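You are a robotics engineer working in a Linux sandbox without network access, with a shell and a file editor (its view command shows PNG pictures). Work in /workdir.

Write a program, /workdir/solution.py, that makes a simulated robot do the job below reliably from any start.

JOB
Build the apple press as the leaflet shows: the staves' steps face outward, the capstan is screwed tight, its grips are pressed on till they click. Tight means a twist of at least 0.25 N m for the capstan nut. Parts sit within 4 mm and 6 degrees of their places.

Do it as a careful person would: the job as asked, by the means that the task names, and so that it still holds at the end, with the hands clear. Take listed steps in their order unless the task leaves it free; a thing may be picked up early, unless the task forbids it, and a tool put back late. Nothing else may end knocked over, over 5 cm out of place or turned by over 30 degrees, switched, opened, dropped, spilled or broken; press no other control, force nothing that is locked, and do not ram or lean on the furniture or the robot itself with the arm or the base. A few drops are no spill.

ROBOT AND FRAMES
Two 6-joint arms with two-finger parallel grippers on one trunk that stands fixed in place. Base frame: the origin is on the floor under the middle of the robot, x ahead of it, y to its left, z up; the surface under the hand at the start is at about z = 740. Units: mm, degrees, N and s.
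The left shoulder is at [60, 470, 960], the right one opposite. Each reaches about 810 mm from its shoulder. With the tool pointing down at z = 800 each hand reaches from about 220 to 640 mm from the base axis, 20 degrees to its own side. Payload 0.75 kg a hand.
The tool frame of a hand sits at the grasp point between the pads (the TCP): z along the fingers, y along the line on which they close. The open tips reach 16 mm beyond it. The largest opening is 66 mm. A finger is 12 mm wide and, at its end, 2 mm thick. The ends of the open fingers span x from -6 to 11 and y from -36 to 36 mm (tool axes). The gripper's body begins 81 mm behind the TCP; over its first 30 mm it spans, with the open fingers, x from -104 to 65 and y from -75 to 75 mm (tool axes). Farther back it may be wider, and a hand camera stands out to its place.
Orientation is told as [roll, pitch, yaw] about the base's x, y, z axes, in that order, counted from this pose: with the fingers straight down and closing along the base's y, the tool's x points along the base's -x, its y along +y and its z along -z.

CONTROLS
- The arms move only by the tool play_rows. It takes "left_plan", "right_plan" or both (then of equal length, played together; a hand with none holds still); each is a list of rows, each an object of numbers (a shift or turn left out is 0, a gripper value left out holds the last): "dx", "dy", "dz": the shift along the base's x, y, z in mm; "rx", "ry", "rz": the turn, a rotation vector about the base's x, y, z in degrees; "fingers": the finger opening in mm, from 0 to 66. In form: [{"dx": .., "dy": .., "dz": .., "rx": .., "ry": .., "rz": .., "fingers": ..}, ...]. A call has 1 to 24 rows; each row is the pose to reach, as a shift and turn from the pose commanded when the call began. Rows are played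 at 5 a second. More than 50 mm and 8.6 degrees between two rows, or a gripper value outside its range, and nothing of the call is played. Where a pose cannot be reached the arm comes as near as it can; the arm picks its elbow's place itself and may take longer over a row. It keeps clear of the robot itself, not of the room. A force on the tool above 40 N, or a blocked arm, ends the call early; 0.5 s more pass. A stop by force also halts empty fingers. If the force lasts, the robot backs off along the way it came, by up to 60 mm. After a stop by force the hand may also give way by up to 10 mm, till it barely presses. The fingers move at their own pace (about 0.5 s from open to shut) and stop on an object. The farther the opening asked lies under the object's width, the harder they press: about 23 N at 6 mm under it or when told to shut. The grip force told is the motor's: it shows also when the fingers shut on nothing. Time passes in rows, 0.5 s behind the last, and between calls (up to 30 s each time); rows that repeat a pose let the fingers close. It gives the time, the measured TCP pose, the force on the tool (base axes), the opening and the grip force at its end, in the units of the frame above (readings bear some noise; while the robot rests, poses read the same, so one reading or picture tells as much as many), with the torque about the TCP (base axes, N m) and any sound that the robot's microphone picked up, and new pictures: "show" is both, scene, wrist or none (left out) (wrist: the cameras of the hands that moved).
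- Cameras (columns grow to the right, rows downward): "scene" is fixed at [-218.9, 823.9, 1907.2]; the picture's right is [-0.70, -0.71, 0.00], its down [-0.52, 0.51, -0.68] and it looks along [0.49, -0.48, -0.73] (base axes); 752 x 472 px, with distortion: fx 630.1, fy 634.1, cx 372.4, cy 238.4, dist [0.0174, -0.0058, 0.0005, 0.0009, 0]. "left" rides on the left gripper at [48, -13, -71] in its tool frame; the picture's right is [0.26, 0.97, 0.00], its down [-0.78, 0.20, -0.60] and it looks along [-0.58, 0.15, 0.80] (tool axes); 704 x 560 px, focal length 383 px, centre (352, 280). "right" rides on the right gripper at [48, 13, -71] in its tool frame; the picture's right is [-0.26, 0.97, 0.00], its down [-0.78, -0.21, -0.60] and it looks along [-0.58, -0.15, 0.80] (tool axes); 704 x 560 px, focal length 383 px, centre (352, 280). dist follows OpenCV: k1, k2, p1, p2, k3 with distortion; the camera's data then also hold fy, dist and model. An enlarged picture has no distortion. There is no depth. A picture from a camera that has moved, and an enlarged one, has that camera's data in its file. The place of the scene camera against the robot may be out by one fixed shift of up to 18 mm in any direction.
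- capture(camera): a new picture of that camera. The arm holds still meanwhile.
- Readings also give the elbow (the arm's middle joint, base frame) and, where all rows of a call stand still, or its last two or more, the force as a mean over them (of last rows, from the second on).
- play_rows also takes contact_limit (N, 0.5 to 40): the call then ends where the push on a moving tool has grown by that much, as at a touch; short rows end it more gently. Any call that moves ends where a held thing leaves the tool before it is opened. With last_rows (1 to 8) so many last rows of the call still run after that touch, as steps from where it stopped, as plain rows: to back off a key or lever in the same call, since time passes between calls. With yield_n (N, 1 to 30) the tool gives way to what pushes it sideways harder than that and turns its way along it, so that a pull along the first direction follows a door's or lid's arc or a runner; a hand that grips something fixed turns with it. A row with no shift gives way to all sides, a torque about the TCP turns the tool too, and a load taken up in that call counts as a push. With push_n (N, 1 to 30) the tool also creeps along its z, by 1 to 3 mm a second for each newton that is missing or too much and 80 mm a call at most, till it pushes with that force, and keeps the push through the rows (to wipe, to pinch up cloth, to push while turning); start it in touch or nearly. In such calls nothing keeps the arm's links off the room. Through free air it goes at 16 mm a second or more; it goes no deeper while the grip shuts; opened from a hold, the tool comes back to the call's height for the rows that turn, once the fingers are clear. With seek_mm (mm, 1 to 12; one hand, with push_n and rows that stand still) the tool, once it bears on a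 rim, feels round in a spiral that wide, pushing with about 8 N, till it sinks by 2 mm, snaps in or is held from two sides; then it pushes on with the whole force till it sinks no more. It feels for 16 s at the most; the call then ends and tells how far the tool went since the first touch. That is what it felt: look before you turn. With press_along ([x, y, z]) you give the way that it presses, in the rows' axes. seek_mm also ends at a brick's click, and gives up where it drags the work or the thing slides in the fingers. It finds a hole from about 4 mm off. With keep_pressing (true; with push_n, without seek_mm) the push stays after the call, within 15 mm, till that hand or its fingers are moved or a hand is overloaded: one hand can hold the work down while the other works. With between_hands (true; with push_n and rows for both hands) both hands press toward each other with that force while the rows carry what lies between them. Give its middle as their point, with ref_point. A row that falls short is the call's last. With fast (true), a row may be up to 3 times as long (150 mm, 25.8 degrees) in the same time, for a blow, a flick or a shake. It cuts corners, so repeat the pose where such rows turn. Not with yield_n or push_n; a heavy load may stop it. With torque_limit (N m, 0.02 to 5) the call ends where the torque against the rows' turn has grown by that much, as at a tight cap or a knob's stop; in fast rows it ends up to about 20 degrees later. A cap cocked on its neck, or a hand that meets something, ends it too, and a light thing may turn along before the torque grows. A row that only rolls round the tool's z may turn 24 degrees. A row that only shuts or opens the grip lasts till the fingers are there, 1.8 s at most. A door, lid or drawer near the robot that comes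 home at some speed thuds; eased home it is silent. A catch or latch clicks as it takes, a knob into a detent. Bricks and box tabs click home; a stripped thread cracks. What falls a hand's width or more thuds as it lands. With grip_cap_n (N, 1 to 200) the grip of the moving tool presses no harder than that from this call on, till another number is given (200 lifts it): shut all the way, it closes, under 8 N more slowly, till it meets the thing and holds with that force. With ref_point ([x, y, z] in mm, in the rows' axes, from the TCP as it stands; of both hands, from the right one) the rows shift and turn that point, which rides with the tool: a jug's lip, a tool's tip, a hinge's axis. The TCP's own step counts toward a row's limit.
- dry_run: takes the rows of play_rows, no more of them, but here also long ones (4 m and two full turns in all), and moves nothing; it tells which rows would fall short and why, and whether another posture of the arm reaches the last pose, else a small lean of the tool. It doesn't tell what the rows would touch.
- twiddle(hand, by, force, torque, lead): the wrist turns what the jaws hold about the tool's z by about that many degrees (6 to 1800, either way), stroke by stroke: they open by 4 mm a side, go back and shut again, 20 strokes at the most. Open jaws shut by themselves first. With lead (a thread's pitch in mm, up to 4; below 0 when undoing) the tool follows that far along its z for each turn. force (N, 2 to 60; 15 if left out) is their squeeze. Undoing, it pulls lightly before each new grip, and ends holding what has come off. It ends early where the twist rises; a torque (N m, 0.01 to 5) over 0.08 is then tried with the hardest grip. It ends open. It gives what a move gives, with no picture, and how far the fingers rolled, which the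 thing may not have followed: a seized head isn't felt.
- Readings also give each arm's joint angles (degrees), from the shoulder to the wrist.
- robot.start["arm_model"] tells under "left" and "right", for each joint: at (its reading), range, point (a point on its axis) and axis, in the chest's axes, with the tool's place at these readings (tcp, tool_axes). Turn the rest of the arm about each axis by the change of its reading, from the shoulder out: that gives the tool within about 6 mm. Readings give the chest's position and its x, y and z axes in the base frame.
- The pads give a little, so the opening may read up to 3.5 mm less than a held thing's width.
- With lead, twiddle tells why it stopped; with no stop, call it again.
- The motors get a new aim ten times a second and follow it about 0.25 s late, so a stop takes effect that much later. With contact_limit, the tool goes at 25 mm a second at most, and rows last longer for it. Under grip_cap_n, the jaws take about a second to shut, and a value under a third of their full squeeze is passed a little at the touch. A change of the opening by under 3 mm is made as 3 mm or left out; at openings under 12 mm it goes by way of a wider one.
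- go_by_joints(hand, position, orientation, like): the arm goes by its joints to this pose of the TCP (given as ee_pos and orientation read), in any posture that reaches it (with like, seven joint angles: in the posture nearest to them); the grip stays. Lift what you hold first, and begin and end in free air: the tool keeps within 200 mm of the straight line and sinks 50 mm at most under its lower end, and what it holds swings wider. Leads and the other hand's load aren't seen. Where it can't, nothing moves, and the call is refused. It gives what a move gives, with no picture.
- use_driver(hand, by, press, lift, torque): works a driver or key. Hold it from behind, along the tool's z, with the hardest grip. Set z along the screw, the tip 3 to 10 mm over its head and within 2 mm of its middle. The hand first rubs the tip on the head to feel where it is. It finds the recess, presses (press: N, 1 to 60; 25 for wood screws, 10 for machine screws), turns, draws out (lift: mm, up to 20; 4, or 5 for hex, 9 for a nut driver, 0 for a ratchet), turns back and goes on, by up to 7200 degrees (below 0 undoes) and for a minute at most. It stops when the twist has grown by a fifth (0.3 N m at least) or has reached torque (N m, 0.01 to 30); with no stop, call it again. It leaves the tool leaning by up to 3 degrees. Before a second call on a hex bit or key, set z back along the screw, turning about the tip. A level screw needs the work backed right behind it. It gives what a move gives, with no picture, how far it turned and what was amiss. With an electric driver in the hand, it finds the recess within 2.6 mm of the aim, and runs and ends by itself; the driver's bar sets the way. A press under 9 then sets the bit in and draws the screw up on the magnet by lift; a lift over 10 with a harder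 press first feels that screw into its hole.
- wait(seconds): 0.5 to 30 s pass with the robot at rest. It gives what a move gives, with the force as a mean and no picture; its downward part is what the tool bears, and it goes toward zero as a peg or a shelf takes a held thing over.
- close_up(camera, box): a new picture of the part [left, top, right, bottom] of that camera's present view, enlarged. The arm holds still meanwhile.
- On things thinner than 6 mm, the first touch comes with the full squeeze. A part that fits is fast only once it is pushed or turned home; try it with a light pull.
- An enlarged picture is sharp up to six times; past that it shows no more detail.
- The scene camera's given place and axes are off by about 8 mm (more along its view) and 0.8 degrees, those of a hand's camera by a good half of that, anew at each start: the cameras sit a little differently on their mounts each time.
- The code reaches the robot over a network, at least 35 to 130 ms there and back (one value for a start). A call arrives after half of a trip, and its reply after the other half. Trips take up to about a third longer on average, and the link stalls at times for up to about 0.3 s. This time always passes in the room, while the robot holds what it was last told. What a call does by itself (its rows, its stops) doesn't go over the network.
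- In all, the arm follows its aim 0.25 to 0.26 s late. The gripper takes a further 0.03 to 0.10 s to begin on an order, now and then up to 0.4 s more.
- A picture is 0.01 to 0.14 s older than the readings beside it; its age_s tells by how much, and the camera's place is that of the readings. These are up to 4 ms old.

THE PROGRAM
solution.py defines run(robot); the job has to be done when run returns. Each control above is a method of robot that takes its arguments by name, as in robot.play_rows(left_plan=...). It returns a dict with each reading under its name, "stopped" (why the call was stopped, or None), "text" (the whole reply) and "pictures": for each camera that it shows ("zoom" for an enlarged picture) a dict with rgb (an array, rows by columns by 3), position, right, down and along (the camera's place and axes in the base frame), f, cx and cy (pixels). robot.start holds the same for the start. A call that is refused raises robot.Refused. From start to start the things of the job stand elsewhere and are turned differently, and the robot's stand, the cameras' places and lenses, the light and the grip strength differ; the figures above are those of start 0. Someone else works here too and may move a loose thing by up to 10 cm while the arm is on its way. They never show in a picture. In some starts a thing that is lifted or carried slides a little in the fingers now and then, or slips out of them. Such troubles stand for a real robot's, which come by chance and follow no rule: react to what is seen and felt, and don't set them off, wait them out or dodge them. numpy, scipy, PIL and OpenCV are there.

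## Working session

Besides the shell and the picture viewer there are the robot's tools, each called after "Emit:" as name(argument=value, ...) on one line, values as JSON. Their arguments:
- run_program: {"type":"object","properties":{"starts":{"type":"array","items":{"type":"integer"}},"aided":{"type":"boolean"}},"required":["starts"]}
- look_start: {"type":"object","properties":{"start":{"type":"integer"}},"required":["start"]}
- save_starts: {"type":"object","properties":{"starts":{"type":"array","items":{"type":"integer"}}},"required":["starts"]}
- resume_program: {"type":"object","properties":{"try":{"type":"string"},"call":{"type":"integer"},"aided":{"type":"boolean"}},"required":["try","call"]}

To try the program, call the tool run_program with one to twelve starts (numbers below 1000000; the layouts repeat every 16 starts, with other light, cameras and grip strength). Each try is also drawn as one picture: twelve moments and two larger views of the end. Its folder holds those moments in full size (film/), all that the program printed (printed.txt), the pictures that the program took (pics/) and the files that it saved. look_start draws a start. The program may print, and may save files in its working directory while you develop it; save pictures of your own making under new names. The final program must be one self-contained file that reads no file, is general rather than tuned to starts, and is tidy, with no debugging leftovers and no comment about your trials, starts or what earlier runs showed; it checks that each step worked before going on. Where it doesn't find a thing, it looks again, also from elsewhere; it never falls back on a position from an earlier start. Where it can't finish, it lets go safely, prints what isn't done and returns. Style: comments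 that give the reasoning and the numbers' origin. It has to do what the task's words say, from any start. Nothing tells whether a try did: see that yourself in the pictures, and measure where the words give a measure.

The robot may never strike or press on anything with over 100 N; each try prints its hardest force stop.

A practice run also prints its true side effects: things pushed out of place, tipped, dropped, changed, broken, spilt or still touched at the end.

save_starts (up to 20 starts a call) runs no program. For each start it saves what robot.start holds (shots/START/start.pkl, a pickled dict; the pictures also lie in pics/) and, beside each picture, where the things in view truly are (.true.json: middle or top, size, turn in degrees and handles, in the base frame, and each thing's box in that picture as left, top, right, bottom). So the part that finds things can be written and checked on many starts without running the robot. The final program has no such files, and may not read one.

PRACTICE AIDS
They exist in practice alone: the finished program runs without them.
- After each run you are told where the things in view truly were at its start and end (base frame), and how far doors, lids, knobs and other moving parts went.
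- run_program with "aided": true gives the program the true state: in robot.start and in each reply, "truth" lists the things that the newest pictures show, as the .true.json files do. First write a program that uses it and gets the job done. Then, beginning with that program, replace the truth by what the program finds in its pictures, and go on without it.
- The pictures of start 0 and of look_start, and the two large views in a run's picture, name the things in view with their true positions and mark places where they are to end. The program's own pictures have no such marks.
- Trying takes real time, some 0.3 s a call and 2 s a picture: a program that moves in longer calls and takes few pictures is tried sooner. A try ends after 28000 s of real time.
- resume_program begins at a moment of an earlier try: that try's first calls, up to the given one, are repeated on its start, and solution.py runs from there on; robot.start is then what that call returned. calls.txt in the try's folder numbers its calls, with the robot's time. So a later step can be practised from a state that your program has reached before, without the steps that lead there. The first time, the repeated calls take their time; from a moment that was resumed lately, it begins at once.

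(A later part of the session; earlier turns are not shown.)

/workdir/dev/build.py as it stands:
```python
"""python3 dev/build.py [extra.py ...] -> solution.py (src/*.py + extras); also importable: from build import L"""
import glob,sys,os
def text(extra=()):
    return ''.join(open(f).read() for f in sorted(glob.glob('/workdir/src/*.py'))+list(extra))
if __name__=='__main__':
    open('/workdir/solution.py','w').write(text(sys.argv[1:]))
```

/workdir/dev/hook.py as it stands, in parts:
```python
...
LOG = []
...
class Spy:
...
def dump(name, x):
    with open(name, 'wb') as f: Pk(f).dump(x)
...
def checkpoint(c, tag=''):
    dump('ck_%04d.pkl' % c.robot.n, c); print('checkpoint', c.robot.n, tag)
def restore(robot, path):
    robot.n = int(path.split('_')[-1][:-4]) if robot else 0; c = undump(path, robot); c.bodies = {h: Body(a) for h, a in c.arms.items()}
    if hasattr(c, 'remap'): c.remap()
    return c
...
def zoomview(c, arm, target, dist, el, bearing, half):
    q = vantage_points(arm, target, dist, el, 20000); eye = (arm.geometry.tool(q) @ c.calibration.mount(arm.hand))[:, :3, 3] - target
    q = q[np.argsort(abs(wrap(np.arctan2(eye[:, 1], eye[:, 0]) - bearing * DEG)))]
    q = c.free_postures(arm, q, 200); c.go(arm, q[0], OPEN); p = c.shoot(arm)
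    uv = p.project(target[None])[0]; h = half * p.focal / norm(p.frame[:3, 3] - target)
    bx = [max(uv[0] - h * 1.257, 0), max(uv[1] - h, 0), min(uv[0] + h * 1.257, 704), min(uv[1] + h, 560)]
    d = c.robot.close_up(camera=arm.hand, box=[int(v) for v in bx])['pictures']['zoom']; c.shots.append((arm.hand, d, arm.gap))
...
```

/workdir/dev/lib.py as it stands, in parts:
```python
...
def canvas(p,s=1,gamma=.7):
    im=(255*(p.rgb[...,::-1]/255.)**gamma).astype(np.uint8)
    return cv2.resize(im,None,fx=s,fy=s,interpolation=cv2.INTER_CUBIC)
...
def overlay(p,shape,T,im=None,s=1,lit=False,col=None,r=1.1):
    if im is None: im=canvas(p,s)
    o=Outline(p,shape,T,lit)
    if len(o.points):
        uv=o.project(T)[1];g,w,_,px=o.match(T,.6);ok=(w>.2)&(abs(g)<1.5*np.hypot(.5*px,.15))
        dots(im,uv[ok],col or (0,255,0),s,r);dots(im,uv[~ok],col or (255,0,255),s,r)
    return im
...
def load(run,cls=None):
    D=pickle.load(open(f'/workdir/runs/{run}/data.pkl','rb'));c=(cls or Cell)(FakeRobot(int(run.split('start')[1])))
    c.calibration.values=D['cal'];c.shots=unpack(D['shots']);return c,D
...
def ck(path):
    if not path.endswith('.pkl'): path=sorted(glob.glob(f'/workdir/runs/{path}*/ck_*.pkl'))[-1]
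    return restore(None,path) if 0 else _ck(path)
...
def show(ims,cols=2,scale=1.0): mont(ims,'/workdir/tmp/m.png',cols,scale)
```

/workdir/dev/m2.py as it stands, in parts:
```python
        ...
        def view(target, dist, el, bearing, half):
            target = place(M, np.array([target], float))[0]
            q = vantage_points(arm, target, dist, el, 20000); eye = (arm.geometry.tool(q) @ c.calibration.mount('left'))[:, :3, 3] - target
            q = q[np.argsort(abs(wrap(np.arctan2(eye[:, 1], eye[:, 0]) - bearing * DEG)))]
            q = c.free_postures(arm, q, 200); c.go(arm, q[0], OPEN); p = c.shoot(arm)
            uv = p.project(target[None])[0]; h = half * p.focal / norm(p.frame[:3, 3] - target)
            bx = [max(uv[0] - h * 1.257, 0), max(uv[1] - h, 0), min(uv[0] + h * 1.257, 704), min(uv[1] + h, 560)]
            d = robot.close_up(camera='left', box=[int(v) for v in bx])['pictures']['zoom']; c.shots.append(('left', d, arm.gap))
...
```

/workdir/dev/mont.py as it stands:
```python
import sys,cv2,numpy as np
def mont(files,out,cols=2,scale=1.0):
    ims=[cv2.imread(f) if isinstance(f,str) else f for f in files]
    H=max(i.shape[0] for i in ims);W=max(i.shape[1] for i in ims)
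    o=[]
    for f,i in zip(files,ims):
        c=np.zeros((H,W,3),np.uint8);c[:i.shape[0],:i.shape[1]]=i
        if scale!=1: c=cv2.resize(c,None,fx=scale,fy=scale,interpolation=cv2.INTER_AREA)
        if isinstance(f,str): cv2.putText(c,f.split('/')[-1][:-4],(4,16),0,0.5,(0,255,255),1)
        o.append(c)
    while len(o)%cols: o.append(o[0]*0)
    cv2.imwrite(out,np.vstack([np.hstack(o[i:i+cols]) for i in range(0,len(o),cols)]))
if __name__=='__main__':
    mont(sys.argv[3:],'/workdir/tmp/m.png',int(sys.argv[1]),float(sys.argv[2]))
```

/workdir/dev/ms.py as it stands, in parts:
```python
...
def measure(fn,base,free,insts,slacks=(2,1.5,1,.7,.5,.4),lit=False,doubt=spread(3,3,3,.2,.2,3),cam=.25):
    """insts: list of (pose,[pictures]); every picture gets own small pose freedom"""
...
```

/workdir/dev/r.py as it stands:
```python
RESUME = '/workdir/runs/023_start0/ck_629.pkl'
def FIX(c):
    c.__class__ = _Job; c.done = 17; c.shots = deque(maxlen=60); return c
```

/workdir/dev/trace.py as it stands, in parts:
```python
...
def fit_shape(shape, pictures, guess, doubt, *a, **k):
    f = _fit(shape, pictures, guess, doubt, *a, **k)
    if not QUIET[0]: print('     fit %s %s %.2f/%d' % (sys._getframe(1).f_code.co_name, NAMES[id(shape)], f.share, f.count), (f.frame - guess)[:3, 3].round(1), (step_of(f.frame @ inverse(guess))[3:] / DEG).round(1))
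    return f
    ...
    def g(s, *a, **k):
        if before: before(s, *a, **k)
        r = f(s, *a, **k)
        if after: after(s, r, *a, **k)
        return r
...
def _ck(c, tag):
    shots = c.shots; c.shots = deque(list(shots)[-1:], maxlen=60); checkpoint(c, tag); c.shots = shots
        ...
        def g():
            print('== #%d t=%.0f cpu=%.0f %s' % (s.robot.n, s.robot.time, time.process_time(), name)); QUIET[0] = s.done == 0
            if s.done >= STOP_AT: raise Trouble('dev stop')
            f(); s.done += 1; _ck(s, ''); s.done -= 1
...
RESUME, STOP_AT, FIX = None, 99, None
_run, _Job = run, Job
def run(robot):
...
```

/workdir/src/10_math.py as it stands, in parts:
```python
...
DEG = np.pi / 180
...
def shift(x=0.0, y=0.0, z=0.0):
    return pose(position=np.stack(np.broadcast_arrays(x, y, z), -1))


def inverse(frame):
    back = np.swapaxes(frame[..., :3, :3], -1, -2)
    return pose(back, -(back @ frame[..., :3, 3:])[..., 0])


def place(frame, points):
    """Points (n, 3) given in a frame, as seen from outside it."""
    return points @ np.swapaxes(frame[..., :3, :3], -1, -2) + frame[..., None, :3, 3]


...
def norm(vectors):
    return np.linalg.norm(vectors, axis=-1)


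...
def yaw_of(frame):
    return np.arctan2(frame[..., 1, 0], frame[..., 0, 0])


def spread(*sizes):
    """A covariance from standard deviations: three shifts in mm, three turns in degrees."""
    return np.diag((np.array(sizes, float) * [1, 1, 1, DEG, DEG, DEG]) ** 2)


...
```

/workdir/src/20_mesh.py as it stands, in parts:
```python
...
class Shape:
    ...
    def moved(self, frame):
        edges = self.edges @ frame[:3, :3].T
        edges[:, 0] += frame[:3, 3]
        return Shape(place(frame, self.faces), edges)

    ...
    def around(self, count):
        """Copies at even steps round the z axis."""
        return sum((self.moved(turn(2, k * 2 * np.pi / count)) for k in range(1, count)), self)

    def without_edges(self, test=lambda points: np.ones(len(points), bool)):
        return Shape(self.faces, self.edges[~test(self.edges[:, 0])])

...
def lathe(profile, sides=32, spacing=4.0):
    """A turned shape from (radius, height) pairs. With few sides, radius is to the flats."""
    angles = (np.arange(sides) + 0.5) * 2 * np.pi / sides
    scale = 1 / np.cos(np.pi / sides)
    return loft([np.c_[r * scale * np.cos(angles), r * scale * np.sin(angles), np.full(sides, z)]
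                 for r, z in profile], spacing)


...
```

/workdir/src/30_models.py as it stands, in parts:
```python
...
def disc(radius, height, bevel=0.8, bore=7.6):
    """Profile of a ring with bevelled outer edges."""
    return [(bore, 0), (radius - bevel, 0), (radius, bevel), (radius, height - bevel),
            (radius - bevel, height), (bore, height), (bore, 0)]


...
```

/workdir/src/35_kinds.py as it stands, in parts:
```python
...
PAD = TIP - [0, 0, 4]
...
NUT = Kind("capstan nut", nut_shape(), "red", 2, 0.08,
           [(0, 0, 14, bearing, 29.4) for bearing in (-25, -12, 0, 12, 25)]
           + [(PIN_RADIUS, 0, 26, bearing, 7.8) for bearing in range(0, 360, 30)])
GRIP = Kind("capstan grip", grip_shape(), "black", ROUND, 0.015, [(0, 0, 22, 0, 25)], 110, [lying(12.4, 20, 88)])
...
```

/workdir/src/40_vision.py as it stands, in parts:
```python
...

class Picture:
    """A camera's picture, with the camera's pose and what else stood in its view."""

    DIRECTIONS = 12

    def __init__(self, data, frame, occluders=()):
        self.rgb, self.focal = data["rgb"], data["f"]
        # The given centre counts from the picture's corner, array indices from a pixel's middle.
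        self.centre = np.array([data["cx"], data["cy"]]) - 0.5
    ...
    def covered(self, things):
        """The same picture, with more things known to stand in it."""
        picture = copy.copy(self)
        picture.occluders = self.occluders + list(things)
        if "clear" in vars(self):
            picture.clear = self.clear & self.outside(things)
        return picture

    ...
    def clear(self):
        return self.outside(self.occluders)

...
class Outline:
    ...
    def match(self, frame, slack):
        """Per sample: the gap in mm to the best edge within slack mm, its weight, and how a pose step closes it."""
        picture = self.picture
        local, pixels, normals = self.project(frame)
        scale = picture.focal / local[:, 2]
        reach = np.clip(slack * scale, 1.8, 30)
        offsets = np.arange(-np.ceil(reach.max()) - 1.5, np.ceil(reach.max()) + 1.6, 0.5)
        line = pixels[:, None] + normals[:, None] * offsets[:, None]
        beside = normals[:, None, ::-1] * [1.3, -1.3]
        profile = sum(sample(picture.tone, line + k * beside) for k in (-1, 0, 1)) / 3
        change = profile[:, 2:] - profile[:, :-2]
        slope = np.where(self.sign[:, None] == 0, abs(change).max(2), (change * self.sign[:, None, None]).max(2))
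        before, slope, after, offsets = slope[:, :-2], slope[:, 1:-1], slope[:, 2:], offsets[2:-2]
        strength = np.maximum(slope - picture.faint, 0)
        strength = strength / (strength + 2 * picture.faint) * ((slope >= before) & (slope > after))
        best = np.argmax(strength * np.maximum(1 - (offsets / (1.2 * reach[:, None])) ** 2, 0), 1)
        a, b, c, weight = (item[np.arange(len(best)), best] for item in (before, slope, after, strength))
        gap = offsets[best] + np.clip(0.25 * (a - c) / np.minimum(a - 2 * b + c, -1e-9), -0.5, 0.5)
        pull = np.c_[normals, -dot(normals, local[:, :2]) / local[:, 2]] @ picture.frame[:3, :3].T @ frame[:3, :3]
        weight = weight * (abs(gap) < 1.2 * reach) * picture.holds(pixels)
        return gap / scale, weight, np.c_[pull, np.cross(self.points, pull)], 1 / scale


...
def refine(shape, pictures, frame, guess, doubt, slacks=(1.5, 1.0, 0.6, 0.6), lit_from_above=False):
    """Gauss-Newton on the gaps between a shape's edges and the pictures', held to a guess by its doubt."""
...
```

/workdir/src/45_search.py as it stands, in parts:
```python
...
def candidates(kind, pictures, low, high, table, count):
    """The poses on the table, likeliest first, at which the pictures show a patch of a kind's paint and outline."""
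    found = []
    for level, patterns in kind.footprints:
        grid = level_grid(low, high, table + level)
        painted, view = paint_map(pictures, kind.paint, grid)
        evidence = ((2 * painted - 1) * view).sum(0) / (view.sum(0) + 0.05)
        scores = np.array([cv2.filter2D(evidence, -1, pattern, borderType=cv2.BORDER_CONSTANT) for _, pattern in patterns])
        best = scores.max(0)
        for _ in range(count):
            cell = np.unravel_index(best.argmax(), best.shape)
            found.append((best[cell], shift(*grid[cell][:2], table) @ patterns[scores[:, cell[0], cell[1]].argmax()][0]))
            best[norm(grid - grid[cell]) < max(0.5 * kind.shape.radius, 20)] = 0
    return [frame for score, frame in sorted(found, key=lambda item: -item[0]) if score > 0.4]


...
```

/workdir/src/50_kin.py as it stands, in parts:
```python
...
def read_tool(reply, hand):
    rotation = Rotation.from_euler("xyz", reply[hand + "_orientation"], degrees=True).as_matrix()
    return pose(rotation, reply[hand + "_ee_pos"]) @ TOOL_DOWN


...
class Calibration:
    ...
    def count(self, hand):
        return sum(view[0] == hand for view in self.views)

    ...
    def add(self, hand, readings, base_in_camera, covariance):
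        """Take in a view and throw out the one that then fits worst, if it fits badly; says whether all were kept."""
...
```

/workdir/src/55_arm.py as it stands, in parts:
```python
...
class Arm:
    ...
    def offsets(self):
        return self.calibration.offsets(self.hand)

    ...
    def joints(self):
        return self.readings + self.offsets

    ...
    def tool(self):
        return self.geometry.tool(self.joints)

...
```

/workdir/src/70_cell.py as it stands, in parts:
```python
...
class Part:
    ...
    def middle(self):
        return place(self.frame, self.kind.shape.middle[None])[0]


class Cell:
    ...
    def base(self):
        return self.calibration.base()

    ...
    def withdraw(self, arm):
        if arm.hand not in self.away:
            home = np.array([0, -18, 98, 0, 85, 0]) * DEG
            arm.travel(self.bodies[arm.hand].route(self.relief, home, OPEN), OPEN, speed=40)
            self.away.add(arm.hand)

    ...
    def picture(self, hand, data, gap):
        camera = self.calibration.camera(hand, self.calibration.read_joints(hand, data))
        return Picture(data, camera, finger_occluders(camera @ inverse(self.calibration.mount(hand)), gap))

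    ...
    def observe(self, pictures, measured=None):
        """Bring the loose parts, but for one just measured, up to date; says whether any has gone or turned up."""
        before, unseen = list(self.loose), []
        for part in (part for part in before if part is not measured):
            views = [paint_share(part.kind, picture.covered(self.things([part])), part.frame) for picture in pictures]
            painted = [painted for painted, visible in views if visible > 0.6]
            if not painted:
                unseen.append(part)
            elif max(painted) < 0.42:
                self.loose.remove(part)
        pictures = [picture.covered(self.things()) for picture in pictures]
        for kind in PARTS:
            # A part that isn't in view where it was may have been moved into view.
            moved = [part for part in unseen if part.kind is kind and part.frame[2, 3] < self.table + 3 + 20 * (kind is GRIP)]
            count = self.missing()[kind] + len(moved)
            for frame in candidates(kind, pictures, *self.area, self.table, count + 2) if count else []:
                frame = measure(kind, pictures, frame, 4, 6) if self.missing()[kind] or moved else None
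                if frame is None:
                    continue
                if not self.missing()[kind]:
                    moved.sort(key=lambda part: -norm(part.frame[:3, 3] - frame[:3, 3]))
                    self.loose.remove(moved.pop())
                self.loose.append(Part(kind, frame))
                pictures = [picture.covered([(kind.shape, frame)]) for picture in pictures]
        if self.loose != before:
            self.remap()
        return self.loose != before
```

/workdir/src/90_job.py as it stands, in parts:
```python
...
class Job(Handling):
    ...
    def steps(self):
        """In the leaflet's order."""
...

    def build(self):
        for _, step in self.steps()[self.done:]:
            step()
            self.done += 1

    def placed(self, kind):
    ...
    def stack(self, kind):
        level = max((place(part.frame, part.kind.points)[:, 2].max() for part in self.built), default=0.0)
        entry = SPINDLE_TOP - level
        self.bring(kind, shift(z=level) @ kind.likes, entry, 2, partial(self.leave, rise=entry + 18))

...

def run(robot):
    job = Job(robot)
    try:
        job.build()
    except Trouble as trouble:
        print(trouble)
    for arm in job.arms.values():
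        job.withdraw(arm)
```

```bash
cd /workdir && head -20 runs/028_start0/printed.txt | cut -c1-300; python3 - <<'EOF'
def sub(p, a, b):
    s = open(p).read(); assert a in s, (p, a); open(p, 'w').write(s.replace(a, b))
T='/workdir/dev/trace.py'
s=open(T).read(); i=s.index('_run, _Job = run, Job')
s=s[:i]+'''def run(robot):
    robot = Spy(robot)
    c = restore(robot, RESUME) if RESUME else Job(robot)
    if FIX: c = FIX(c)
    try: c.work()
    except Exception: traceback.print_exc(); _ck(c, 'crash')
    dump('log.pkl', LOG); print('END done', c.done, 'calls', robot.n, 'cpu %.0f' % time.process_time())
'''
open(T,'w').write(s)
J='/workdir/src/90_job.py'
sub(J,'''    def build(self):
        for _, step in self.steps()[self.done:]:
            step()
            self.done += 1
''','''    def work(self):
        try:
            for _, step in self.steps()[self.done:]:
                step()
                self.done += 1
        except Trouble as trouble:
            print(f"Giving up: {trouble}. Not done:", "; ".join(name for name, _ in self.steps()[self.done:]))
        for arm in self.arms.values():
            self.withdraw(arm)
''')
s=open(J).read(); i=s.index('def run(robot)'); open(J,'w').write(s[:i]+'def run(robot):\n    Job(robot).work()\n')
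sub('/workdir/dev/r.py','_Job','Job')
EOF
ls runs/028_start0/pics
```

```text
== #629 t=0 cpu=1 press grip 1 on
  #629 plan capstan grip right final 1.5 w 25 at [ 355. -300.  749.] lean 8/80
     fit <genexpr> capstan grip 0.72/173 [-0.5 -0.7 -1.4] [-0.  -0.   0.9]
     fit <genexpr> capstan grip 0.50/125 [-4.3  2.  -0.5] [-0.  -0.  -2.5]
     fit <genexpr> capstan grip 0.72/173 [-0.3 -4.3 -2.1] [-0.1 -0.1  6.5]
     fit <genexpr> capstan grip 0.48/101 [-2.1  1.7 -0.1] [0.  0.  2.4]
    observe changed [('capstan grip', [355.0, -301.0, 748.0]), ('capstan grip', [355.0, -301.0, 748.0])] missing {}
things round the capstan grip aren't where they were
    RECOVER
Traceback (most recent call last):
  File "solution.py", line 1768, in bring
    self.take(plan)
    ~~~~~~~~~^^^^^^
  File "solution.py", line 2022, in g
    r = f(s, *a, **k)
  File "solution.py", line 1646, in take
    self.approach(plan)
    ~~~~~~~~~~~~~^^^^^^
  File "solution.py", line 1638, in approach
    raise Trouble(f"things round the {kind.name} aren't where they were")
702_left.json
702_left.png
707_right.json
707_right.png
```

```bash
cd /workdir && cat > dev/ed.py <<'EOF'
import glob
def F(n): return glob.glob('/workdir/src/%s*.py' % n)[0] if n[0].isdigit() else '/workdir/dev/' + n
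def sub(n, a, b):
    p = F(n); s = open(p).read(); assert s.count(a) >= 1, (p, a); open(p, 'w').write(s.replace(a, b, 1))
def cut(n, a, b, new):
    """replace from the start of a up to the start of b (b='' -> end of file)"""
    p = F(n); s = open(p).read(); i = s.index(a); j = s.index(b, i + 1) if b else len(s); open(p, 'w').write(s[:i] + new + s[j:])
EOF
cd dev && python3 - <<'EOF'
from ed import *
sub('45','''        evidence = ((2 * painted - 1) * view).sum(0) / (view.sum(0) + 0.05)
''','''        evidence = (((2 * painted - 1) * view).sum(0) - 0.02) / (view.sum(0) + 0.05)  # what no picture shows counts against
''')
sub('70','''                if frame is None:
                    continue
''','''                if frame is None or any(norm(part.middle - Part(kind, frame).middle) < 10 for part in self.loose):
                    continue
''')
EOF
cd .. && python3 dev/build.py dev/hook.py dev/trace.py dev/r.py
```

```text
(no output)
```

Emit:
resume_program(try="023_start0", call=629, aided=true)

```text
start 0: the program ran to its end; ended at 1805 s after 109 calls; force stops 1, the hardest at 40 N; side effects: none; picture: runs/029_start0/film.png
truly, at the start (base frame, mm): strainer plate middle [299.0, 220.0, 747.0], turned 135.0 degrees; pressing board middle [392.0, -161.0, 754.0], turned -76.0 degrees; spacer block middle [314.0, 22.0, 753.0], turned 87.0 degrees; spacer block middle [560.0, -266.0, 753.0], turned 31.0 degrees; thrust collar middle [512.0, -105.0, 744.0], turned 137.0 degrees; stave middle [296.0, 440.0, 798.0], turned -90.0 degrees; stave middle [296.0, 360.0, 798.0], turned -90.0 degrees; stave middle [342.0, 440.0, 798.0], turned -90.0 degrees; stave middle [342.0, 360.0, 798.0], turned -90.0 degrees; stave middle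 [388.0, 440.0, 798.0], turned -90.0 degrees; stave middle [388.0, 360.0, 798.0], turned -90.0 degrees; stave middle [434.0, 440.0, 798.0], turned -90.0 degrees; stave middle [434.0, 360.0, 798.0], turned -90.0 degrees; basket hoop middle [533.0, 467.0, 748.0], turned -173.0 degrees; capstan nut middle [591.0, 20.0, 757.0], turned -89.0 degrees; capstan grip middle [379.0, -309.0, 753.0], turned 144.0 degrees
truly, at the end (base frame, mm): pressing board middle [485.0, 150.0, 820.0], turned -20.0 degrees; spacer block middle [485.0, 149.0, 847.0], turned 23.0 degrees; spacer block middle [484.0, 150.0, 873.0], turned -152.0 degrees; thrust collar middle [485.0, 149.0, 890.0], turned -138.0 degrees; stave middle [485.0, 215.0, 845.0], turned -180.0 degrees; stave middle [439.0, 103.0, 844.0], turned -45.0 degrees; stave middle [485.0, 84.0, 844.0], turned 0.0 degrees; stave middle [532.0, 103.0, 844.0], turned 45.0 degrees; stave middle [438.0, 196.0, 844.0], turned -135.0 degrees; stave middle [532.0, 197.0, 845.0], turned 135.0 degrees; stave middle [551.0, 150.0, 844.0], turned 90.0 degrees; stave middle [419.0, 150.0, 844.0], turned -90.0 degrees; basket hoop middle [486.0, 150.0, 889.0], turned -180.0 degrees; capstan nut middle [485.0, 150.0, 912.0], turned -147.0 degrees; capstan grip middle [435.0, 117.0, 934.0], turned -86.0 degrees; capstan grip middle [535.0, 183.0, 935.0], turned 73.0 degrees
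.2] [ 3.2  0.  -0.2 -0.3  0.2  0.1] [3.0, -19.8, 0.1]
     push [0. 0. 0.] [-1.5, -2.8, -1.1] [429.9 112.1 930.9] snap
    #684 wind True
     fit refit capstan grip 0.65/48 [-2.5  1.5  0.3] [-0.7 -0.4  0. ]
     refit True [-50.1 -37.9 120.1] yaw 97.9 [-0.   0.5]
checkpoint 687 
== #687 t=1676 cpu=4 press grip 2 on
  #687 plan capstan grip right RELAY 3.1 w 25 at [431. -25. 749.] lean 22/22
     fit <genexpr> capstan grip 0.69/227 [ 0.1  0.4 -0.8] [0.  0.1 0.4]
     fit <genexpr> capstan grip 0.59/126 [-4.6  0.7 -0. ] [-0.  -0.   0.3]
     fit approach capstan grip 0.72/219 [-0.4 -0.2  0.6] [0.  0.1 0.1]
     settle [-0.3 -0.6 -0. ]
     settle [ 0.1 -0.8 -0.8]
    #696 taken gap 24.1
     fit check_hold capstan grip 0.71/219 [ 0.  -0.7  1.8] [-0.5  0.   0.5]
     settle [ 0.4 -0.7 -0.4]
  #703 plan capstan grip left final 1.2 w 25 at [297.  31. 750.] lean 8/80
     fit <genexpr> capstan grip 0.84/138 [-6.5  1.3 -0.7] [0.1 0.  0. ]
     fit <genexpr> capstan grip 0.33/219 [-5.1 -5.2  0.2] [ 0.  -0.  -3.5]
     fit approach capstan grip 0.83/130 [-0.1 -0.1  0.4] [ 0.   0.  -0.5]
     settle [-0.   0.3 -0.4]
     settle [-0.5  0.  -0.1]
    #714 taken gap 24.1
     fit check_hold capstan grip 0.77/119 [-0.5 -0.1 -0.3] [-0.   0.7  0. ]
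     fit refit capstan nut 0.69/67 [0.5 0.2 1. ] [ 0.6 -0.4 -4.2]
     refit True [  1.7  -1.1 102.7] yaw -146.3 [-0.  -0.8]
     fit check_hold capstan grip 0.77/115 [ 0.1  0.1 -0. ] [ 0.1 -0.1  0. ]
     fit refit capstan nut 0.53/97 [-2.4 -0.  -0.1] [ 0.2 -0.4 -0.8]
     refit True [ -0.7  -1.2 102.6] yaw -147.1 [-0.5 -1. ]
     settle [-0.3  0.4  0.5]
    #723 down [ 0.2 -0.1  1.3] gap 24.1
     push [-0. -0. -6.] [4.2, -1.4, 3.1] [530.2 177.  932.8] 
     push [ -0.  -0. -10.] [0.4, -2.2, 6.9] [530.  177.1 932.5] 
     push [ -0.  -0. -14.] [5.4, -2.9, 10.0] [529.9 177.4 932.2] 
     push [ -0.  -0. -18.] [6.6, -2.0, 13.6] [529.6 177.9 931.9] 
     push [ -0.  -0. -22.] [10.2, -2.8, 14.9] [529.4 179.5 929.4] 
     push [ -0.  -0. -26.] [7.8, -4.0, 15.4] [529.3 181.9 923.7] 
     push [ -0.  -0. -30.] [13.3, -4.7, 16.9] [529.5 185.7 913.4] 
     push [0. 0. 0.] [4.6, -0.5, -0.5] [529.5 185.7 915.2] 
     felt [ 8.6 -7.4 -2. ] [-0.5  0.5 -0.4 -1.2 -0.7  0.2] [-20.8, 7.1, 1.2]
     push [0. 0. 0.] [1.6, -0.1, -1.8] [531.  183.8 914.9] 
    #733 wind True
     fit refit capstan grip 0.87/132 [ 0.4 -0.5  1.4] [-0.8  0.4  0. ]
     refit True [ 51.6  31.7 122.8] yaw -87.1 [-0.1 -0.3]
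checkpoint 736 
END done 19 calls 738 cpu 9
```

```bash
cd /workdir && head -48 runs/029_start0/printed.txt | cut -c1-140
```

```text
== #629 t=0 cpu=1 press grip 1 on
  #629 plan capstan grip right final 1.5 w 25 at [ 355. -300.  749.] lean 8/80
     fit <genexpr> capstan grip 0.74/173 [-0.4 -0.9 -1.7] [-0.1 -0.1  0.9]
     fit <genexpr> capstan grip 0.50/125 [-4.2  1.9 -0.5] [-0.  -0.  -2.5]
     fit approach capstan grip 0.76/174 [ 0.3  0.5 -0.1] [-0.  -0.   0.1]
     settle [ 0.8  0.2 -0.4]
     settle [ 0.5 -0.1 -0. ]
    #641 taken gap 24.1
     fit check_hold capstan grip 0.80/166 [-0.5 -2.4 -0.2] [-1.1  0.9 -0. ]
     fit refit capstan nut 0.70/181 [ 0.7 -1.3 -1.5] [ 0.8 -0.3  2.3]
     refit True [  0.7  -0.7 101.5] yaw -142.8 [ 0.5 -0.2]
     fit check_hold capstan grip 0.84/166 [-0.2 -1.1 -0.1] [ 0.1 -0.1 -0.1]
     fit refit capstan nut 0.72/191 [ 0.4 -0.4  0.2] [ 0.  -0.   0.6]
     refit True [  1.1  -1.1 101.7] yaw -142.2 [ 0.5 -0.2]
     settle [ 0.4 -0.1  0. ]
     fit check_hold capstan grip 0.83/166 [-0.  -0.1 -0. ] [ 0.1 -0.1 -0.1]
     fit refit capstan nut 0.72/191 [-0.  -0.1 -0.2] [0.  0.  0.1]
     refit True [  1.   -1.2 101.5] yaw -142.1 [ 0.5 -0.3]
     settle [0.4 0.1 0.1]
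     fit check_hold capstan grip 0.83/166 [0.  0.1 0. ] [ 0.1 -0.  -0. ]
     fit refit capstan nut 0.72/190 [-0.   0.2  0.2] [-0.1 -0.  -0. ]
     refit True [  1.   -1.  101.7] yaw -142.1 [ 0.4 -0.2]
     settle [-0.7  0.  -1. ]
     fit check_hold capstan grip 0.83/166 [0.  0.1 0. ] [ 0.1 -0.  -0. ]
     fit refit capstan nut 0.71/190 [ 0.3 -0.2 -0. ] [ 0.1 -0.  -0. ]
     refit True [  1.3  -1.2 101.7] yaw -142.1 [ 0.4 -0.3]
     settle [ 0.3 -0.4 -0.5]
     fit check_hold capstan grip 0.83/166 [-0.  -0.2 -0. ] [-0. -0. -0.]
     fit refit capstan nut 0.71/198 [-0.  -0.1  0. ] [-0.1 -0.  -0. ]
     refit True [  1.2  -1.3 101.7] yaw -142.1 [ 0.4 -0.2]
     settle [ 0.  -0.3 -0.4]
    #677 down [0.3 0.9 5. ] gap 24.1
     push [-0. -0. -6.] [8.5, 8.7, 2.2] [431.3 106.8 933. ] 
     push [ -0.  -0. -10.] [13.5, 12.7, 5.4] [431.4 107.  931.8] 
  #680 play_rows None ['heard: snap']
     push [ -0.  -0. -14.] [9.7, 14.0, 7.7] [432.2 107.5 930.6] snap
     push [0. 0. 0.] [0.9, 1.5, -2.5] [432.1 107.5 930.9] snap
     felt [ 8.  17.3 -1.7] [ 1.   0.1 -0.3  0.  -0.9  0. ] [3.2, -8.5, 0.8]
     felt [-2.4 13.  -0.2] [ 3.2  0.  -0.2 -0.3  0.2  0.1] [3.0, -19.8, 0.1]
     push [0. 0. 0.] [-1.5, -2.8, -1.1] [429.9 112.1 930.9] snap
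    #684 wind True
     fit refit capstan grip 0.65/48 [-2.5  1.5  0.3] [-0.7 -0.4  0. ]
     refit True [-50.1 -37.9 120.1] yaw 97.9 [-0.   0.5]
checkpoint 687 
== #687 t=1676 cpu=4 press grip 2 on
  #687 plan capstan grip right RELAY 3.1 w 25 at [431. -25. 749.] lean 22/22
     fit <genexpr> capstan grip 0.69/227 [ 0.1  0.4 -0.8] [0.  0.1 0.4]
     fit <genexpr> capstan grip 0.59/126 [-4.6  0.7 -0. ] [-0.  -0.   0.3]
```

```bash
cd /workdir/dev && cat > q0.py <<'EOF'
from lib import *
c=ck('/workdir/runs/029_start0/ck_0687.pkl');arm=c.arms['right']
L=pickle.load(open('/workdir/runs/029_start0/log.pkl','rb'))
for l in L:
    if 641<l['n']<680 and l['name']=='play_rows':
        T=arm.geometry.tool(arm.geometry.joints(read_tool(l['r'],'right'))+arm.offsets)
        print(l['n'],len(l['kw']['right_plan']),place(T,PAD[None])[0].round(1),l['r']['right_contact_force'])
print(arm.friction.values/DEG, arm.joints/DEG)
EOF
python3 q0.py
```

```text
642 24 [434.2 -80.7 906. ] [-11.3, -6.6, 0.6]
643 24 [430.3  76.6 970.4] [-10.7, -10.1, 1.1]
644 11 [429.4 112.5 973.4] [6.2, 5.9, -1.0]
646 8 [429.3 109.8 965.7] [-0.1, 0.4, -1.5]
648 7 [431.3 110.3 958. ] [1.2, 0.2, -1.0]
649 5 [431.3 110.3 956.8] [-0.4, 0.2, -2.1]
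650 12 [431.7 110.6 951. ] [1.9, 1.4, 0.6]
651 9 [431.1 110.3 965.6] [6.3, 6.2, -2.9]
653 7 [431.3 110.5 958.1] [2.3, 1.9, -1.8]
654 5 [430.3 110.  955.7] [-7.1, -6.9, -1.4]
655 5 [432.1 110.2 956.4] [7.4, 6.4, -1.0]
656 5 [431.3 110.3 956.7] [1.9, 1.5, -1.5]
657 12 [431.3 110.6 950.9] [2.5, 1.2, 0.6]
658 9 [431.9 109.8 966.2] [1.1, 0.9, -0.5]
660 7 [433.2 110.4 957.4] [6.0, 4.4, -1.8]
661 5 [433.3 110.4 957.8] [8.5, 7.5, -0.8]
662 5 [433.  110.2 953.6] [10.8, 7.7, -2.1]
663 5 [433.3 110.2 957.3] [2.0, 0.8, -1.5]
664 5 [432.  110.6 955.8] [7.8, 7.5, -2.2]
665 11 [432.5 110.9 950.7] [3.4, 3.3, 1.6]
666 9 [431.5 110.5 965.7] [6.5, 6.4, -1.4]
668 7 [428.8 109.3 956.9] [-6.0, -6.1, -1.5]
669 5 [429.6 109.8 956.1] [1.8, 1.9, -1.7]
670 11 [430.4 110.4 951.3] [4.2, 3.2, 1.0]
671 9 [431.4 110.  964.8] [-1.3, -1.5, -2.6]
673 7 [431.  111.8 955.6] [2.6, 1.7, -1.3]
674 5 [430.9 111.9 955.5] [0.8, 1.4, -1.6]
675 5 [431.  111.9 956.4] [4.5, 3.2, -1.0]
676 12 [431.4 111.6 944.9] [5.4, 5.5, -1.7]
677 7 [431.4 110.9 940.6] [4.2, 5.2, -1.5]
678 6 [431.4 110.6 938.8] [8.5, 8.7, 2.2]
679 6 [431.4 110.8 937.6] [13.5, 12.7, 5.4]
[[ 0.    0.12  0.   -0.03]
 [-0.19  0.56  0.09 -0.07]
 [-0.15  0.2   0.06  0.03]
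 [ 0.    0.16  0.    0.03]
 [-0.48  0.23  0.    0.08]
 [ 0.    0.16  0.    0.18]] [  43.8    48.94   61.99   95.14   52.08 -111.83]
```

```bash
cd /workdir/dev && cat > q1.py <<'EOF'
from lib import *
import json
# edge profile of high-contrast straight edges: is blur symmetric in pixel values or in linear light?
def esf(path):
    im=cv2.imread(path).astype(np.float32).mean(2)
    segs=cv2.createLineSegmentDetector().detect(im.astype(np.uint8))[0].reshape(-1,4);out=[]
    for x0,y0,x1,y1 in segs:
        a=np.array([x0,y0]);b=np.array([x1,y1]);L=norm(b-a)
        if L<60: continue
        t=(b-a)/L;n=t[::-1]*[1,-1]
        yy,xx=np.mgrid[:im.shape[0],:im.shape[1]];P=np.stack([xx,yy],-1)-a;s=P@t;d=P@n;m=(s>5)&(s<L-5)&(abs(d)<6)
        d,v=d[m],im[m];lo,hi=np.median(v[d<-4]),np.median(v[d>4])
        if lo>hi: d=-d;lo,hi=hi,lo
        if hi<5*lo or hi<100 or hi>235: continue
        from scipy.special import erf
        res=[]
        for g in(1,2.2):
            f=lambda p:(p[0]**g+(p[1]**g-p[0]**g)*(.5+.5*erf((d-p[2])/p[3]/1.414))).clip(0)**(1/g)-v
            r=least_squares(f,[lo+1,hi,0,1]);res+=[np.sqrt(np.mean(r.fun**2)),r.x[2],r.x[3]]
        out.append([lo,hi]+res)
    return np.array(out)
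for p in['runs/025_start0/pics/737_right.png','runs/025_start0/pics/743_left.png','runs/025_start0/pics/720_zoom.png']+sorted(glob.glob('/workdir/runs/011_start[235]/pics/*left.png'))[::12]:
    o=esf('/workdir/'+p.replace('/workdir/',''))
    if len(o): print(p[-30:],len(o),np.median(o,0))
EOF
python3 q1.py 2>&1 | tail -20
```

```text
/workdir/dev/q1.py:18: RuntimeWarning: invalid value encountered in scalar power
  f=lambda p:(p[0]**g+(p[1]**g-p[0]**g)*(.5+.5*erf((d-p[2])/p[3]/1.414))).clip(0)**(1/g)-v
/025_start0/pics/737_right.png 10 [ 15.83 163.17  14.41  -0.03   0.51  14.4    0.29   0.42]
s/025_start0/pics/743_left.png 8 [  5.5  163.17   8.51   0.02   0.59   8.44   0.35   0.48]
s/025_start0/pics/720_zoom.png 5 [  6.   140.33  23.85  -0.06   0.53  23.83   0.2    0.43]
s/011_start2/pics/000_left.png 6 [ 24.67 160.33  16.56   0.01   0.44  16.59   0.22   0.4 ]
s/011_start3/pics/008_left.png 2 [ 20.   159.17   7.03   0.08   0.41   7.07   0.3    0.36]
s/011_start5/pics/054_left.png 5 [  4.67 174.    24.25   0.03   0.47  24.21   0.33   0.38]
```

```bash
cd /workdir/dev && python3 - <<'EOF'
from ed import *
sub('40','''        a, b, c, weight = (item[np.arange(len(best)), best] for item in (before, slope, after, strength))
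        gap = offsets[best] + np.clip(0.25 * (a - c) / np.minimum(a - 2 * b + c, -1e-9), -0.5, 0.5)
''','''        rows = np.arange(len(best))
        # In the tone a strong edge lies toward its dark side, so it is placed by the light itself.
        light = profile[rows[:, None], best[:, None] + np.arange(5), abs(change[rows, best + 1]).argmax(1)[:, None]] ** POWER
        (a, b, c), weight = abs(light[:, 2:] - light[:, :-2]).T, strength[rows, best]
        gap = offsets[best] + np.clip(0.25 * (a - c) / np.minimum(a - 2 * b + c, -0.05 * b - 1e-9), -0.9, 0.9)
''')
sub('40','class Picture:','POWER = 2\nclass Picture:')
EOF
cat > q2.py <<'EOF'
import lib
from lib import *
c=ck('/workdir/runs/025_start0/ck_669.pkl');S=list(c.shots);g=c.built[-1];nut=[q for q in c.built if q.kind is NUT][0]
for (a,b,T) in ((7,8,c.base@g.frame),(2,3,shift(z=20)@c.base@g.frame)):
  pn,pz=c.picture(*S[a]),c.picture(*S[b])
  for P in (1,2,2.5,3,4):
    lib.POWER=P
    fz=fit_shape(GRIP.shape,[pz],T,spread(3,3,3,2,2,.1));fn=refine(GRIP.shape,[pn],fz.frame,fz.frame,spread(5,5,5,2,2,.1))
    d=lambda f:norm(place(f.frame,GRIP.shape.middle[None])[0]-pn.frame[:3,3])
    print(P,'zoom %.2f normal %.2f'%(d(fz),d(fn)),'%.2f %.2f'%(fz.share,fn.share))
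EOF
python3 q2.py
```

```text
1 zoom 230.06 normal 231.96 0.93 0.71
2 zoom 229.91 normal 231.90 0.92 0.77
2.5 zoom 229.80 normal 231.03 0.93 0.75
3 zoom 229.70 normal 230.28 0.93 0.77
4 zoom 229.53 normal 228.97 0.92 0.76
1 zoom 92.25 normal 92.33 0.86 0.82
2 zoom 92.24 normal 92.16 0.86 0.82
2.5 zoom 92.26 normal 92.14 0.86 0.81
3 zoom 92.24 normal 92.20 0.86 0.80
4 zoom 92.24 normal 92.37 0.85 0.78
```

```bash
cd /workdir/dev && python3 - <<'EOF'
from ed import *
sub('40',' ** POWER',' ** 3')
sub('40','POWER = 2\n','')
EOF
cat > q3.py <<'EOF'
from lib import *
c=ck('/workdir/runs/025_start0/ck_669.pkl');S=list(c.shots);g=c.built[-1];nut=[q for q in c.built if q.kind is NUT][0]
ims=[]
for k in (2,4,5,6,7):
    p=c.picture(*S[k]);T=c.base@g.frame
    if k in(2,4):T=shift(z=20 if k==2 else 17.5)@T
    fg=fit_shape(GRIP.shape,[p],T,spread(3,3,3,2,2,.1));fn=fit_shape(NUT.shape,[p.covered([(GRIP.shape,fg.frame)])],c.base@nut.frame,spread(2,2,2,1,1,2.5))
    print(k,S[k][0],'%.2f %.2f'%(fg.share,fn.share),(inverse(fn.frame)@fg.frame)[:3,3],'nut',(inverse(c.base)@fn.frame)[:3,3],yaw_of(fn.frame)/DEG,np.sqrt(np.diag(fn.covariance))/U,'eye',(inverse(fn.frame)@p.frame)[:3,3].round())
    im=canvas(p,2);overlay(p,GRIP.shape,fg.frame,im,2);overlay(p.covered([(GRIP.shape,fg.frame)]),NUT.shape,fn.frame,im,2);ims.append(im[:600,100:1000])
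show(ims[:4],2,.85)
EOF
python3 q3.py
```

```text
2 right 0.81 0.66 [62.4  -2.78 40.24] nut [  1.44  -0.95 102.03] -142.76099954895233 [0.37 0.24 0.06 0.35 0.08 0.16] eye [121.  63.  34.]
4 right 0.78 0.62 [62.71 -0.8  38.08] nut [  1.45  -0.75 101.91] -142.79105422483326 [0.36 0.25 0.06 0.35 0.08 0.15] eye [121.  66.  32.]
5 right 0.80 0.66 [59.75 -1.41 19.82] nut [  1.    -1.84 102.07] -142.81616658666226 [0.5  0.36 0.08 0.5  0.08 0.25] eye [118.  65.  11.]
6 right 0.80 0.62 [60.81 -0.18 19.97] nut [  0.83  -0.07 102.4 ] -143.30722055218232 [0.65 0.59 0.1  0.56 0.1  0.32] eye [136.  97.  16.]
7 left 0.78 0.74 [60.64  0.94 19.99] nut [  2.86  -0.67 102.66] -145.48519215368694 [0.78 1.   0.36 0.56 0.21 0.42] eye [ 162. -200.   88.]
```

View /workdir/tmp/m.png

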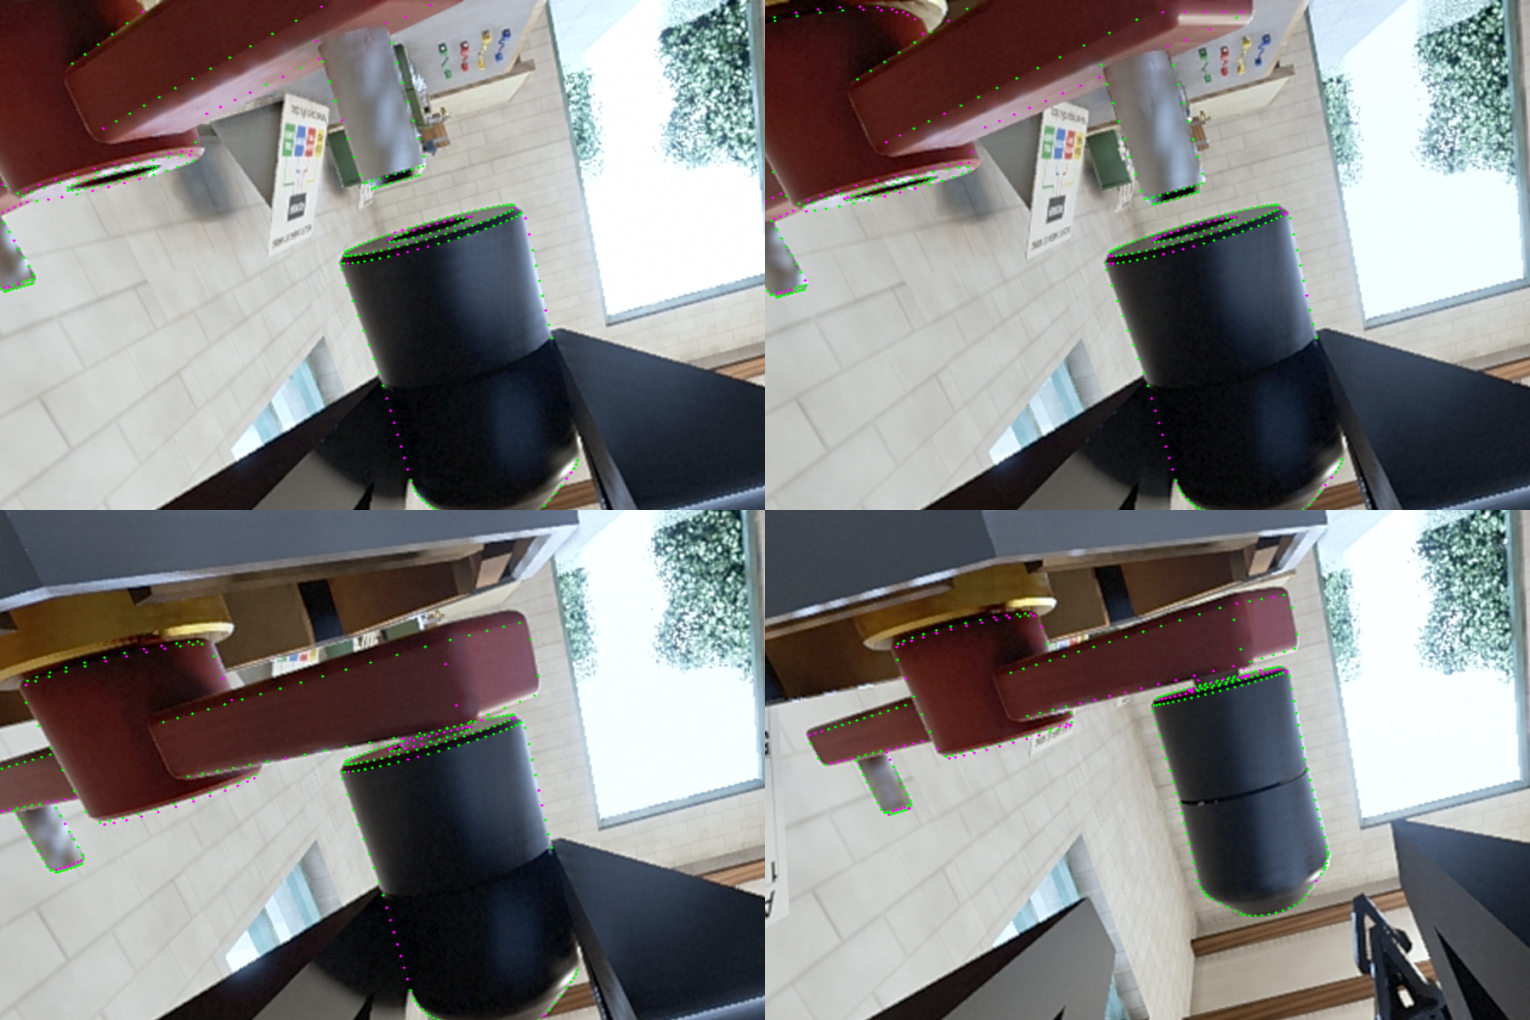

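```bash
cd /workdir && python3 - <<'EOF'
import json,glob
s=set()
for f in glob.glob('shots/*/pics/*.true.json'):
    for t in json.load(open(f))['things']: s.add((t['name'],tuple(t['size']),t['tilt'],tuple(t['foot_top_z'])))
for x in sorted(s): print(x)
EOF
cat > dev/m13.py <<'EOF'
def run(robot):
    robot = Spy(robot); c = restore(robot, '/workdir/runs/029_start0/ck_0736.pkl'); c.shots.clear()
    try:
        for h, el, b in (('left', 8, 128), ('left', 40, 170), ('left', 80, 120), ('left', 20, 80), ('right', 12, -140), ('right', 40, -110)):
            zoomview(c, c.arms[h], c.base[:3, 3] + [0, 0, 128], (220, 280), (el - 3, el + 3), b, 72)
        checkpoint(c)
    except Exception: traceback.print_exc(); checkpoint(c)
EOF
python3 dev/build.py dev/hook.py dev/m13.py
```

```text
('basket hoop', (145.0, 145.0, 16.0), 0, (740.0, 756.0))
('capstan grip', (26.0, 26.0, 40.0), 88, (739.0, 766.0))
('capstan nut', (146.0, 29.0, 34.0), 0, (740.0, 774.0))
('pressing board', (106.0, 101.0, 28.0), 0, (740.0, 768.0))
('spacer block', (52.0, 49.0, 26.0), 0, (740.0, 766.0))
('stave', (40.0, 11.0, 105.0), 0, (746.0, 851.0))
('strainer plate', (106.0, 101.0, 14.0), 0, (740.0, 754.0))
('thrust collar', (38.0, 36.0, 9.0), 0, (740.0, 749.0))
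```

Emit:
resume_program(try="029_start0", call=736)

```text
start 0: the program ran to its end; ended at 1864 s after 28 calls; force stops 1, the hardest at 40 N; side effects: none; picture: runs/030_start0/film.png
truly, at the start (base frame, mm): strainer plate middle [299.0, 220.0, 747.0], turned 135.0 degrees; pressing board middle [392.0, -161.0, 754.0], turned -76.0 degrees; spacer block middle [314.0, 22.0, 753.0], turned 87.0 degrees; spacer block middle [560.0, -266.0, 753.0], turned 31.0 degrees; thrust collar middle [512.0, -105.0, 744.0], turned 137.0 degrees; stave middle [296.0, 440.0, 798.0], turned -90.0 degrees; stave middle [296.0, 360.0, 798.0], turned -90.0 degrees; stave middle [342.0, 440.0, 798.0], turned -90.0 degrees; stave middle [342.0, 360.0, 798.0], turned -90.0 degrees; stave middle [388.0, 440.0, 798.0], turned -90.0 degrees; stave middle [388.0, 360.0, 798.0], turned -90.0 degrees; stave middle [434.0, 440.0, 798.0], turned -90.0 degrees; stave middle [434.0, 360.0, 798.0], turned -90.0 degrees; basket hoop middle [533.0, 467.0, 748.0], turned -173.0 degrees; capstan nut middle [591.0, 20.0, 757.0], turned -89.0 degrees; capstan grip middle [379.0, -309.0, 753.0], turned 144.0 degrees
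truly, at the end (base frame, mm): strainer plate middle [484.0, 149.0, 799.0], turned -17.0 degrees; pressing board middle [485.0, 150.0, 820.0], turned -20.0 degrees; spacer block middle [485.0, 149.0, 847.0], turned 23.0 degrees; spacer block middle [484.0, 150.0, 873.0], turned -152.0 degrees; thrust collar middle [485.0, 149.0, 890.0], turned -138.0 degrees; stave middle [485.0, 215.0, 845.0], turned -180.0 degrees; stave middle [439.0, 103.0, 844.0], turned -45.0 degrees; stave middle [485.0, 84.0, 844.0], turned 0.0 degrees; stave middle [532.0, 103.0, 844.0], turned 45.0 degrees; stave middle [438.0, 196.0, 844.0], turned -135.0 degrees; stave middle [532.0, 197.0, 845.0], turned 135.0 degrees; stave middle [551.0, 150.0, 844.0], turned 90.0 degrees; stave middle [419.0, 150.0, 844.0], turned -90.0 degrees; basket hoop middle [486.0, 150.0, 889.0], turned -180.0 degrees; capstan nut middle [485.0, 150.0, 912.0], turned -147.0 degrees; capstan grip middle [435.0, 117.0, 934.0], turned -86.0 degrees
checkpoint 764
```

```bash
cd /workdir/dev && cat > ms_nut.py <<'EOF'
from ms import *
c=ck('/workdir/runs/030_start0/ck_0764.pkl')
Z=[c.picture(*s) for s in c.shots if s[1]['f']>500]
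nut=[q for q in c.built if q.kind is NUT][0]
def whole(R=62.,hub=14.7,H=22.,L=73.,w=8.3,b0=10.,b1=17.8,e=.8,r0=12.,r1=11.9,r2=12.8,z2=33.,r3=12.,r4=7.,z4=40.2,g0=.3,g1=2.4):
    grip=lathe([(5.5,0),(r0-.7,0),(r0,.7),(r1,16.5),(r2,z2),(r3,35),(r4,z4),(0,z4)],32,1.5)
    bar=stack([(10,L-e,-w+e,w-e,b0),(10,L,-w,w,b0+e),(10,L,-w,w,b1-e),(10,L-e,-w+e,w-e,b1)],2.).without_edges(lambda p:p[:,0]<16)
    return lathe(disc(hub,H,.5,7.4),32,2.)+bar.around(2)+grip.moved(shift(R,0,b1+g0))+grip.moved(shift(-R,0,b1+g1))
ims=measure(whole,{},['R','hub','H','L','w','b0','b1','r0','r1','r2','z2','r3','r4','z4','g0','g1'],[(c.base@nut.frame,Z)],doubt=spread(2,2,2,1,1,2),cam=.4)
show(ims,3,.72)
EOF
python3 ms_nut.py
```

```text
whole R=61.07(0.06) hub=14.80(0.02) H=22.12(0.06) L=72.60(0.09) w=8.22(0.02) b0=9.85(0.06) b1=18.32(0.06) r0=12.03(0.04) r1=11.96(0.04) r2=12.81(0.04) z2=32.65(0.21) r3=11.77(0.08) r4=7.05(0.05) z4=40.16(0.06) g0=0.31(0.05) g1=2.11(0.06) [([479.6, 145.6, 892.4], -147.5)]
```

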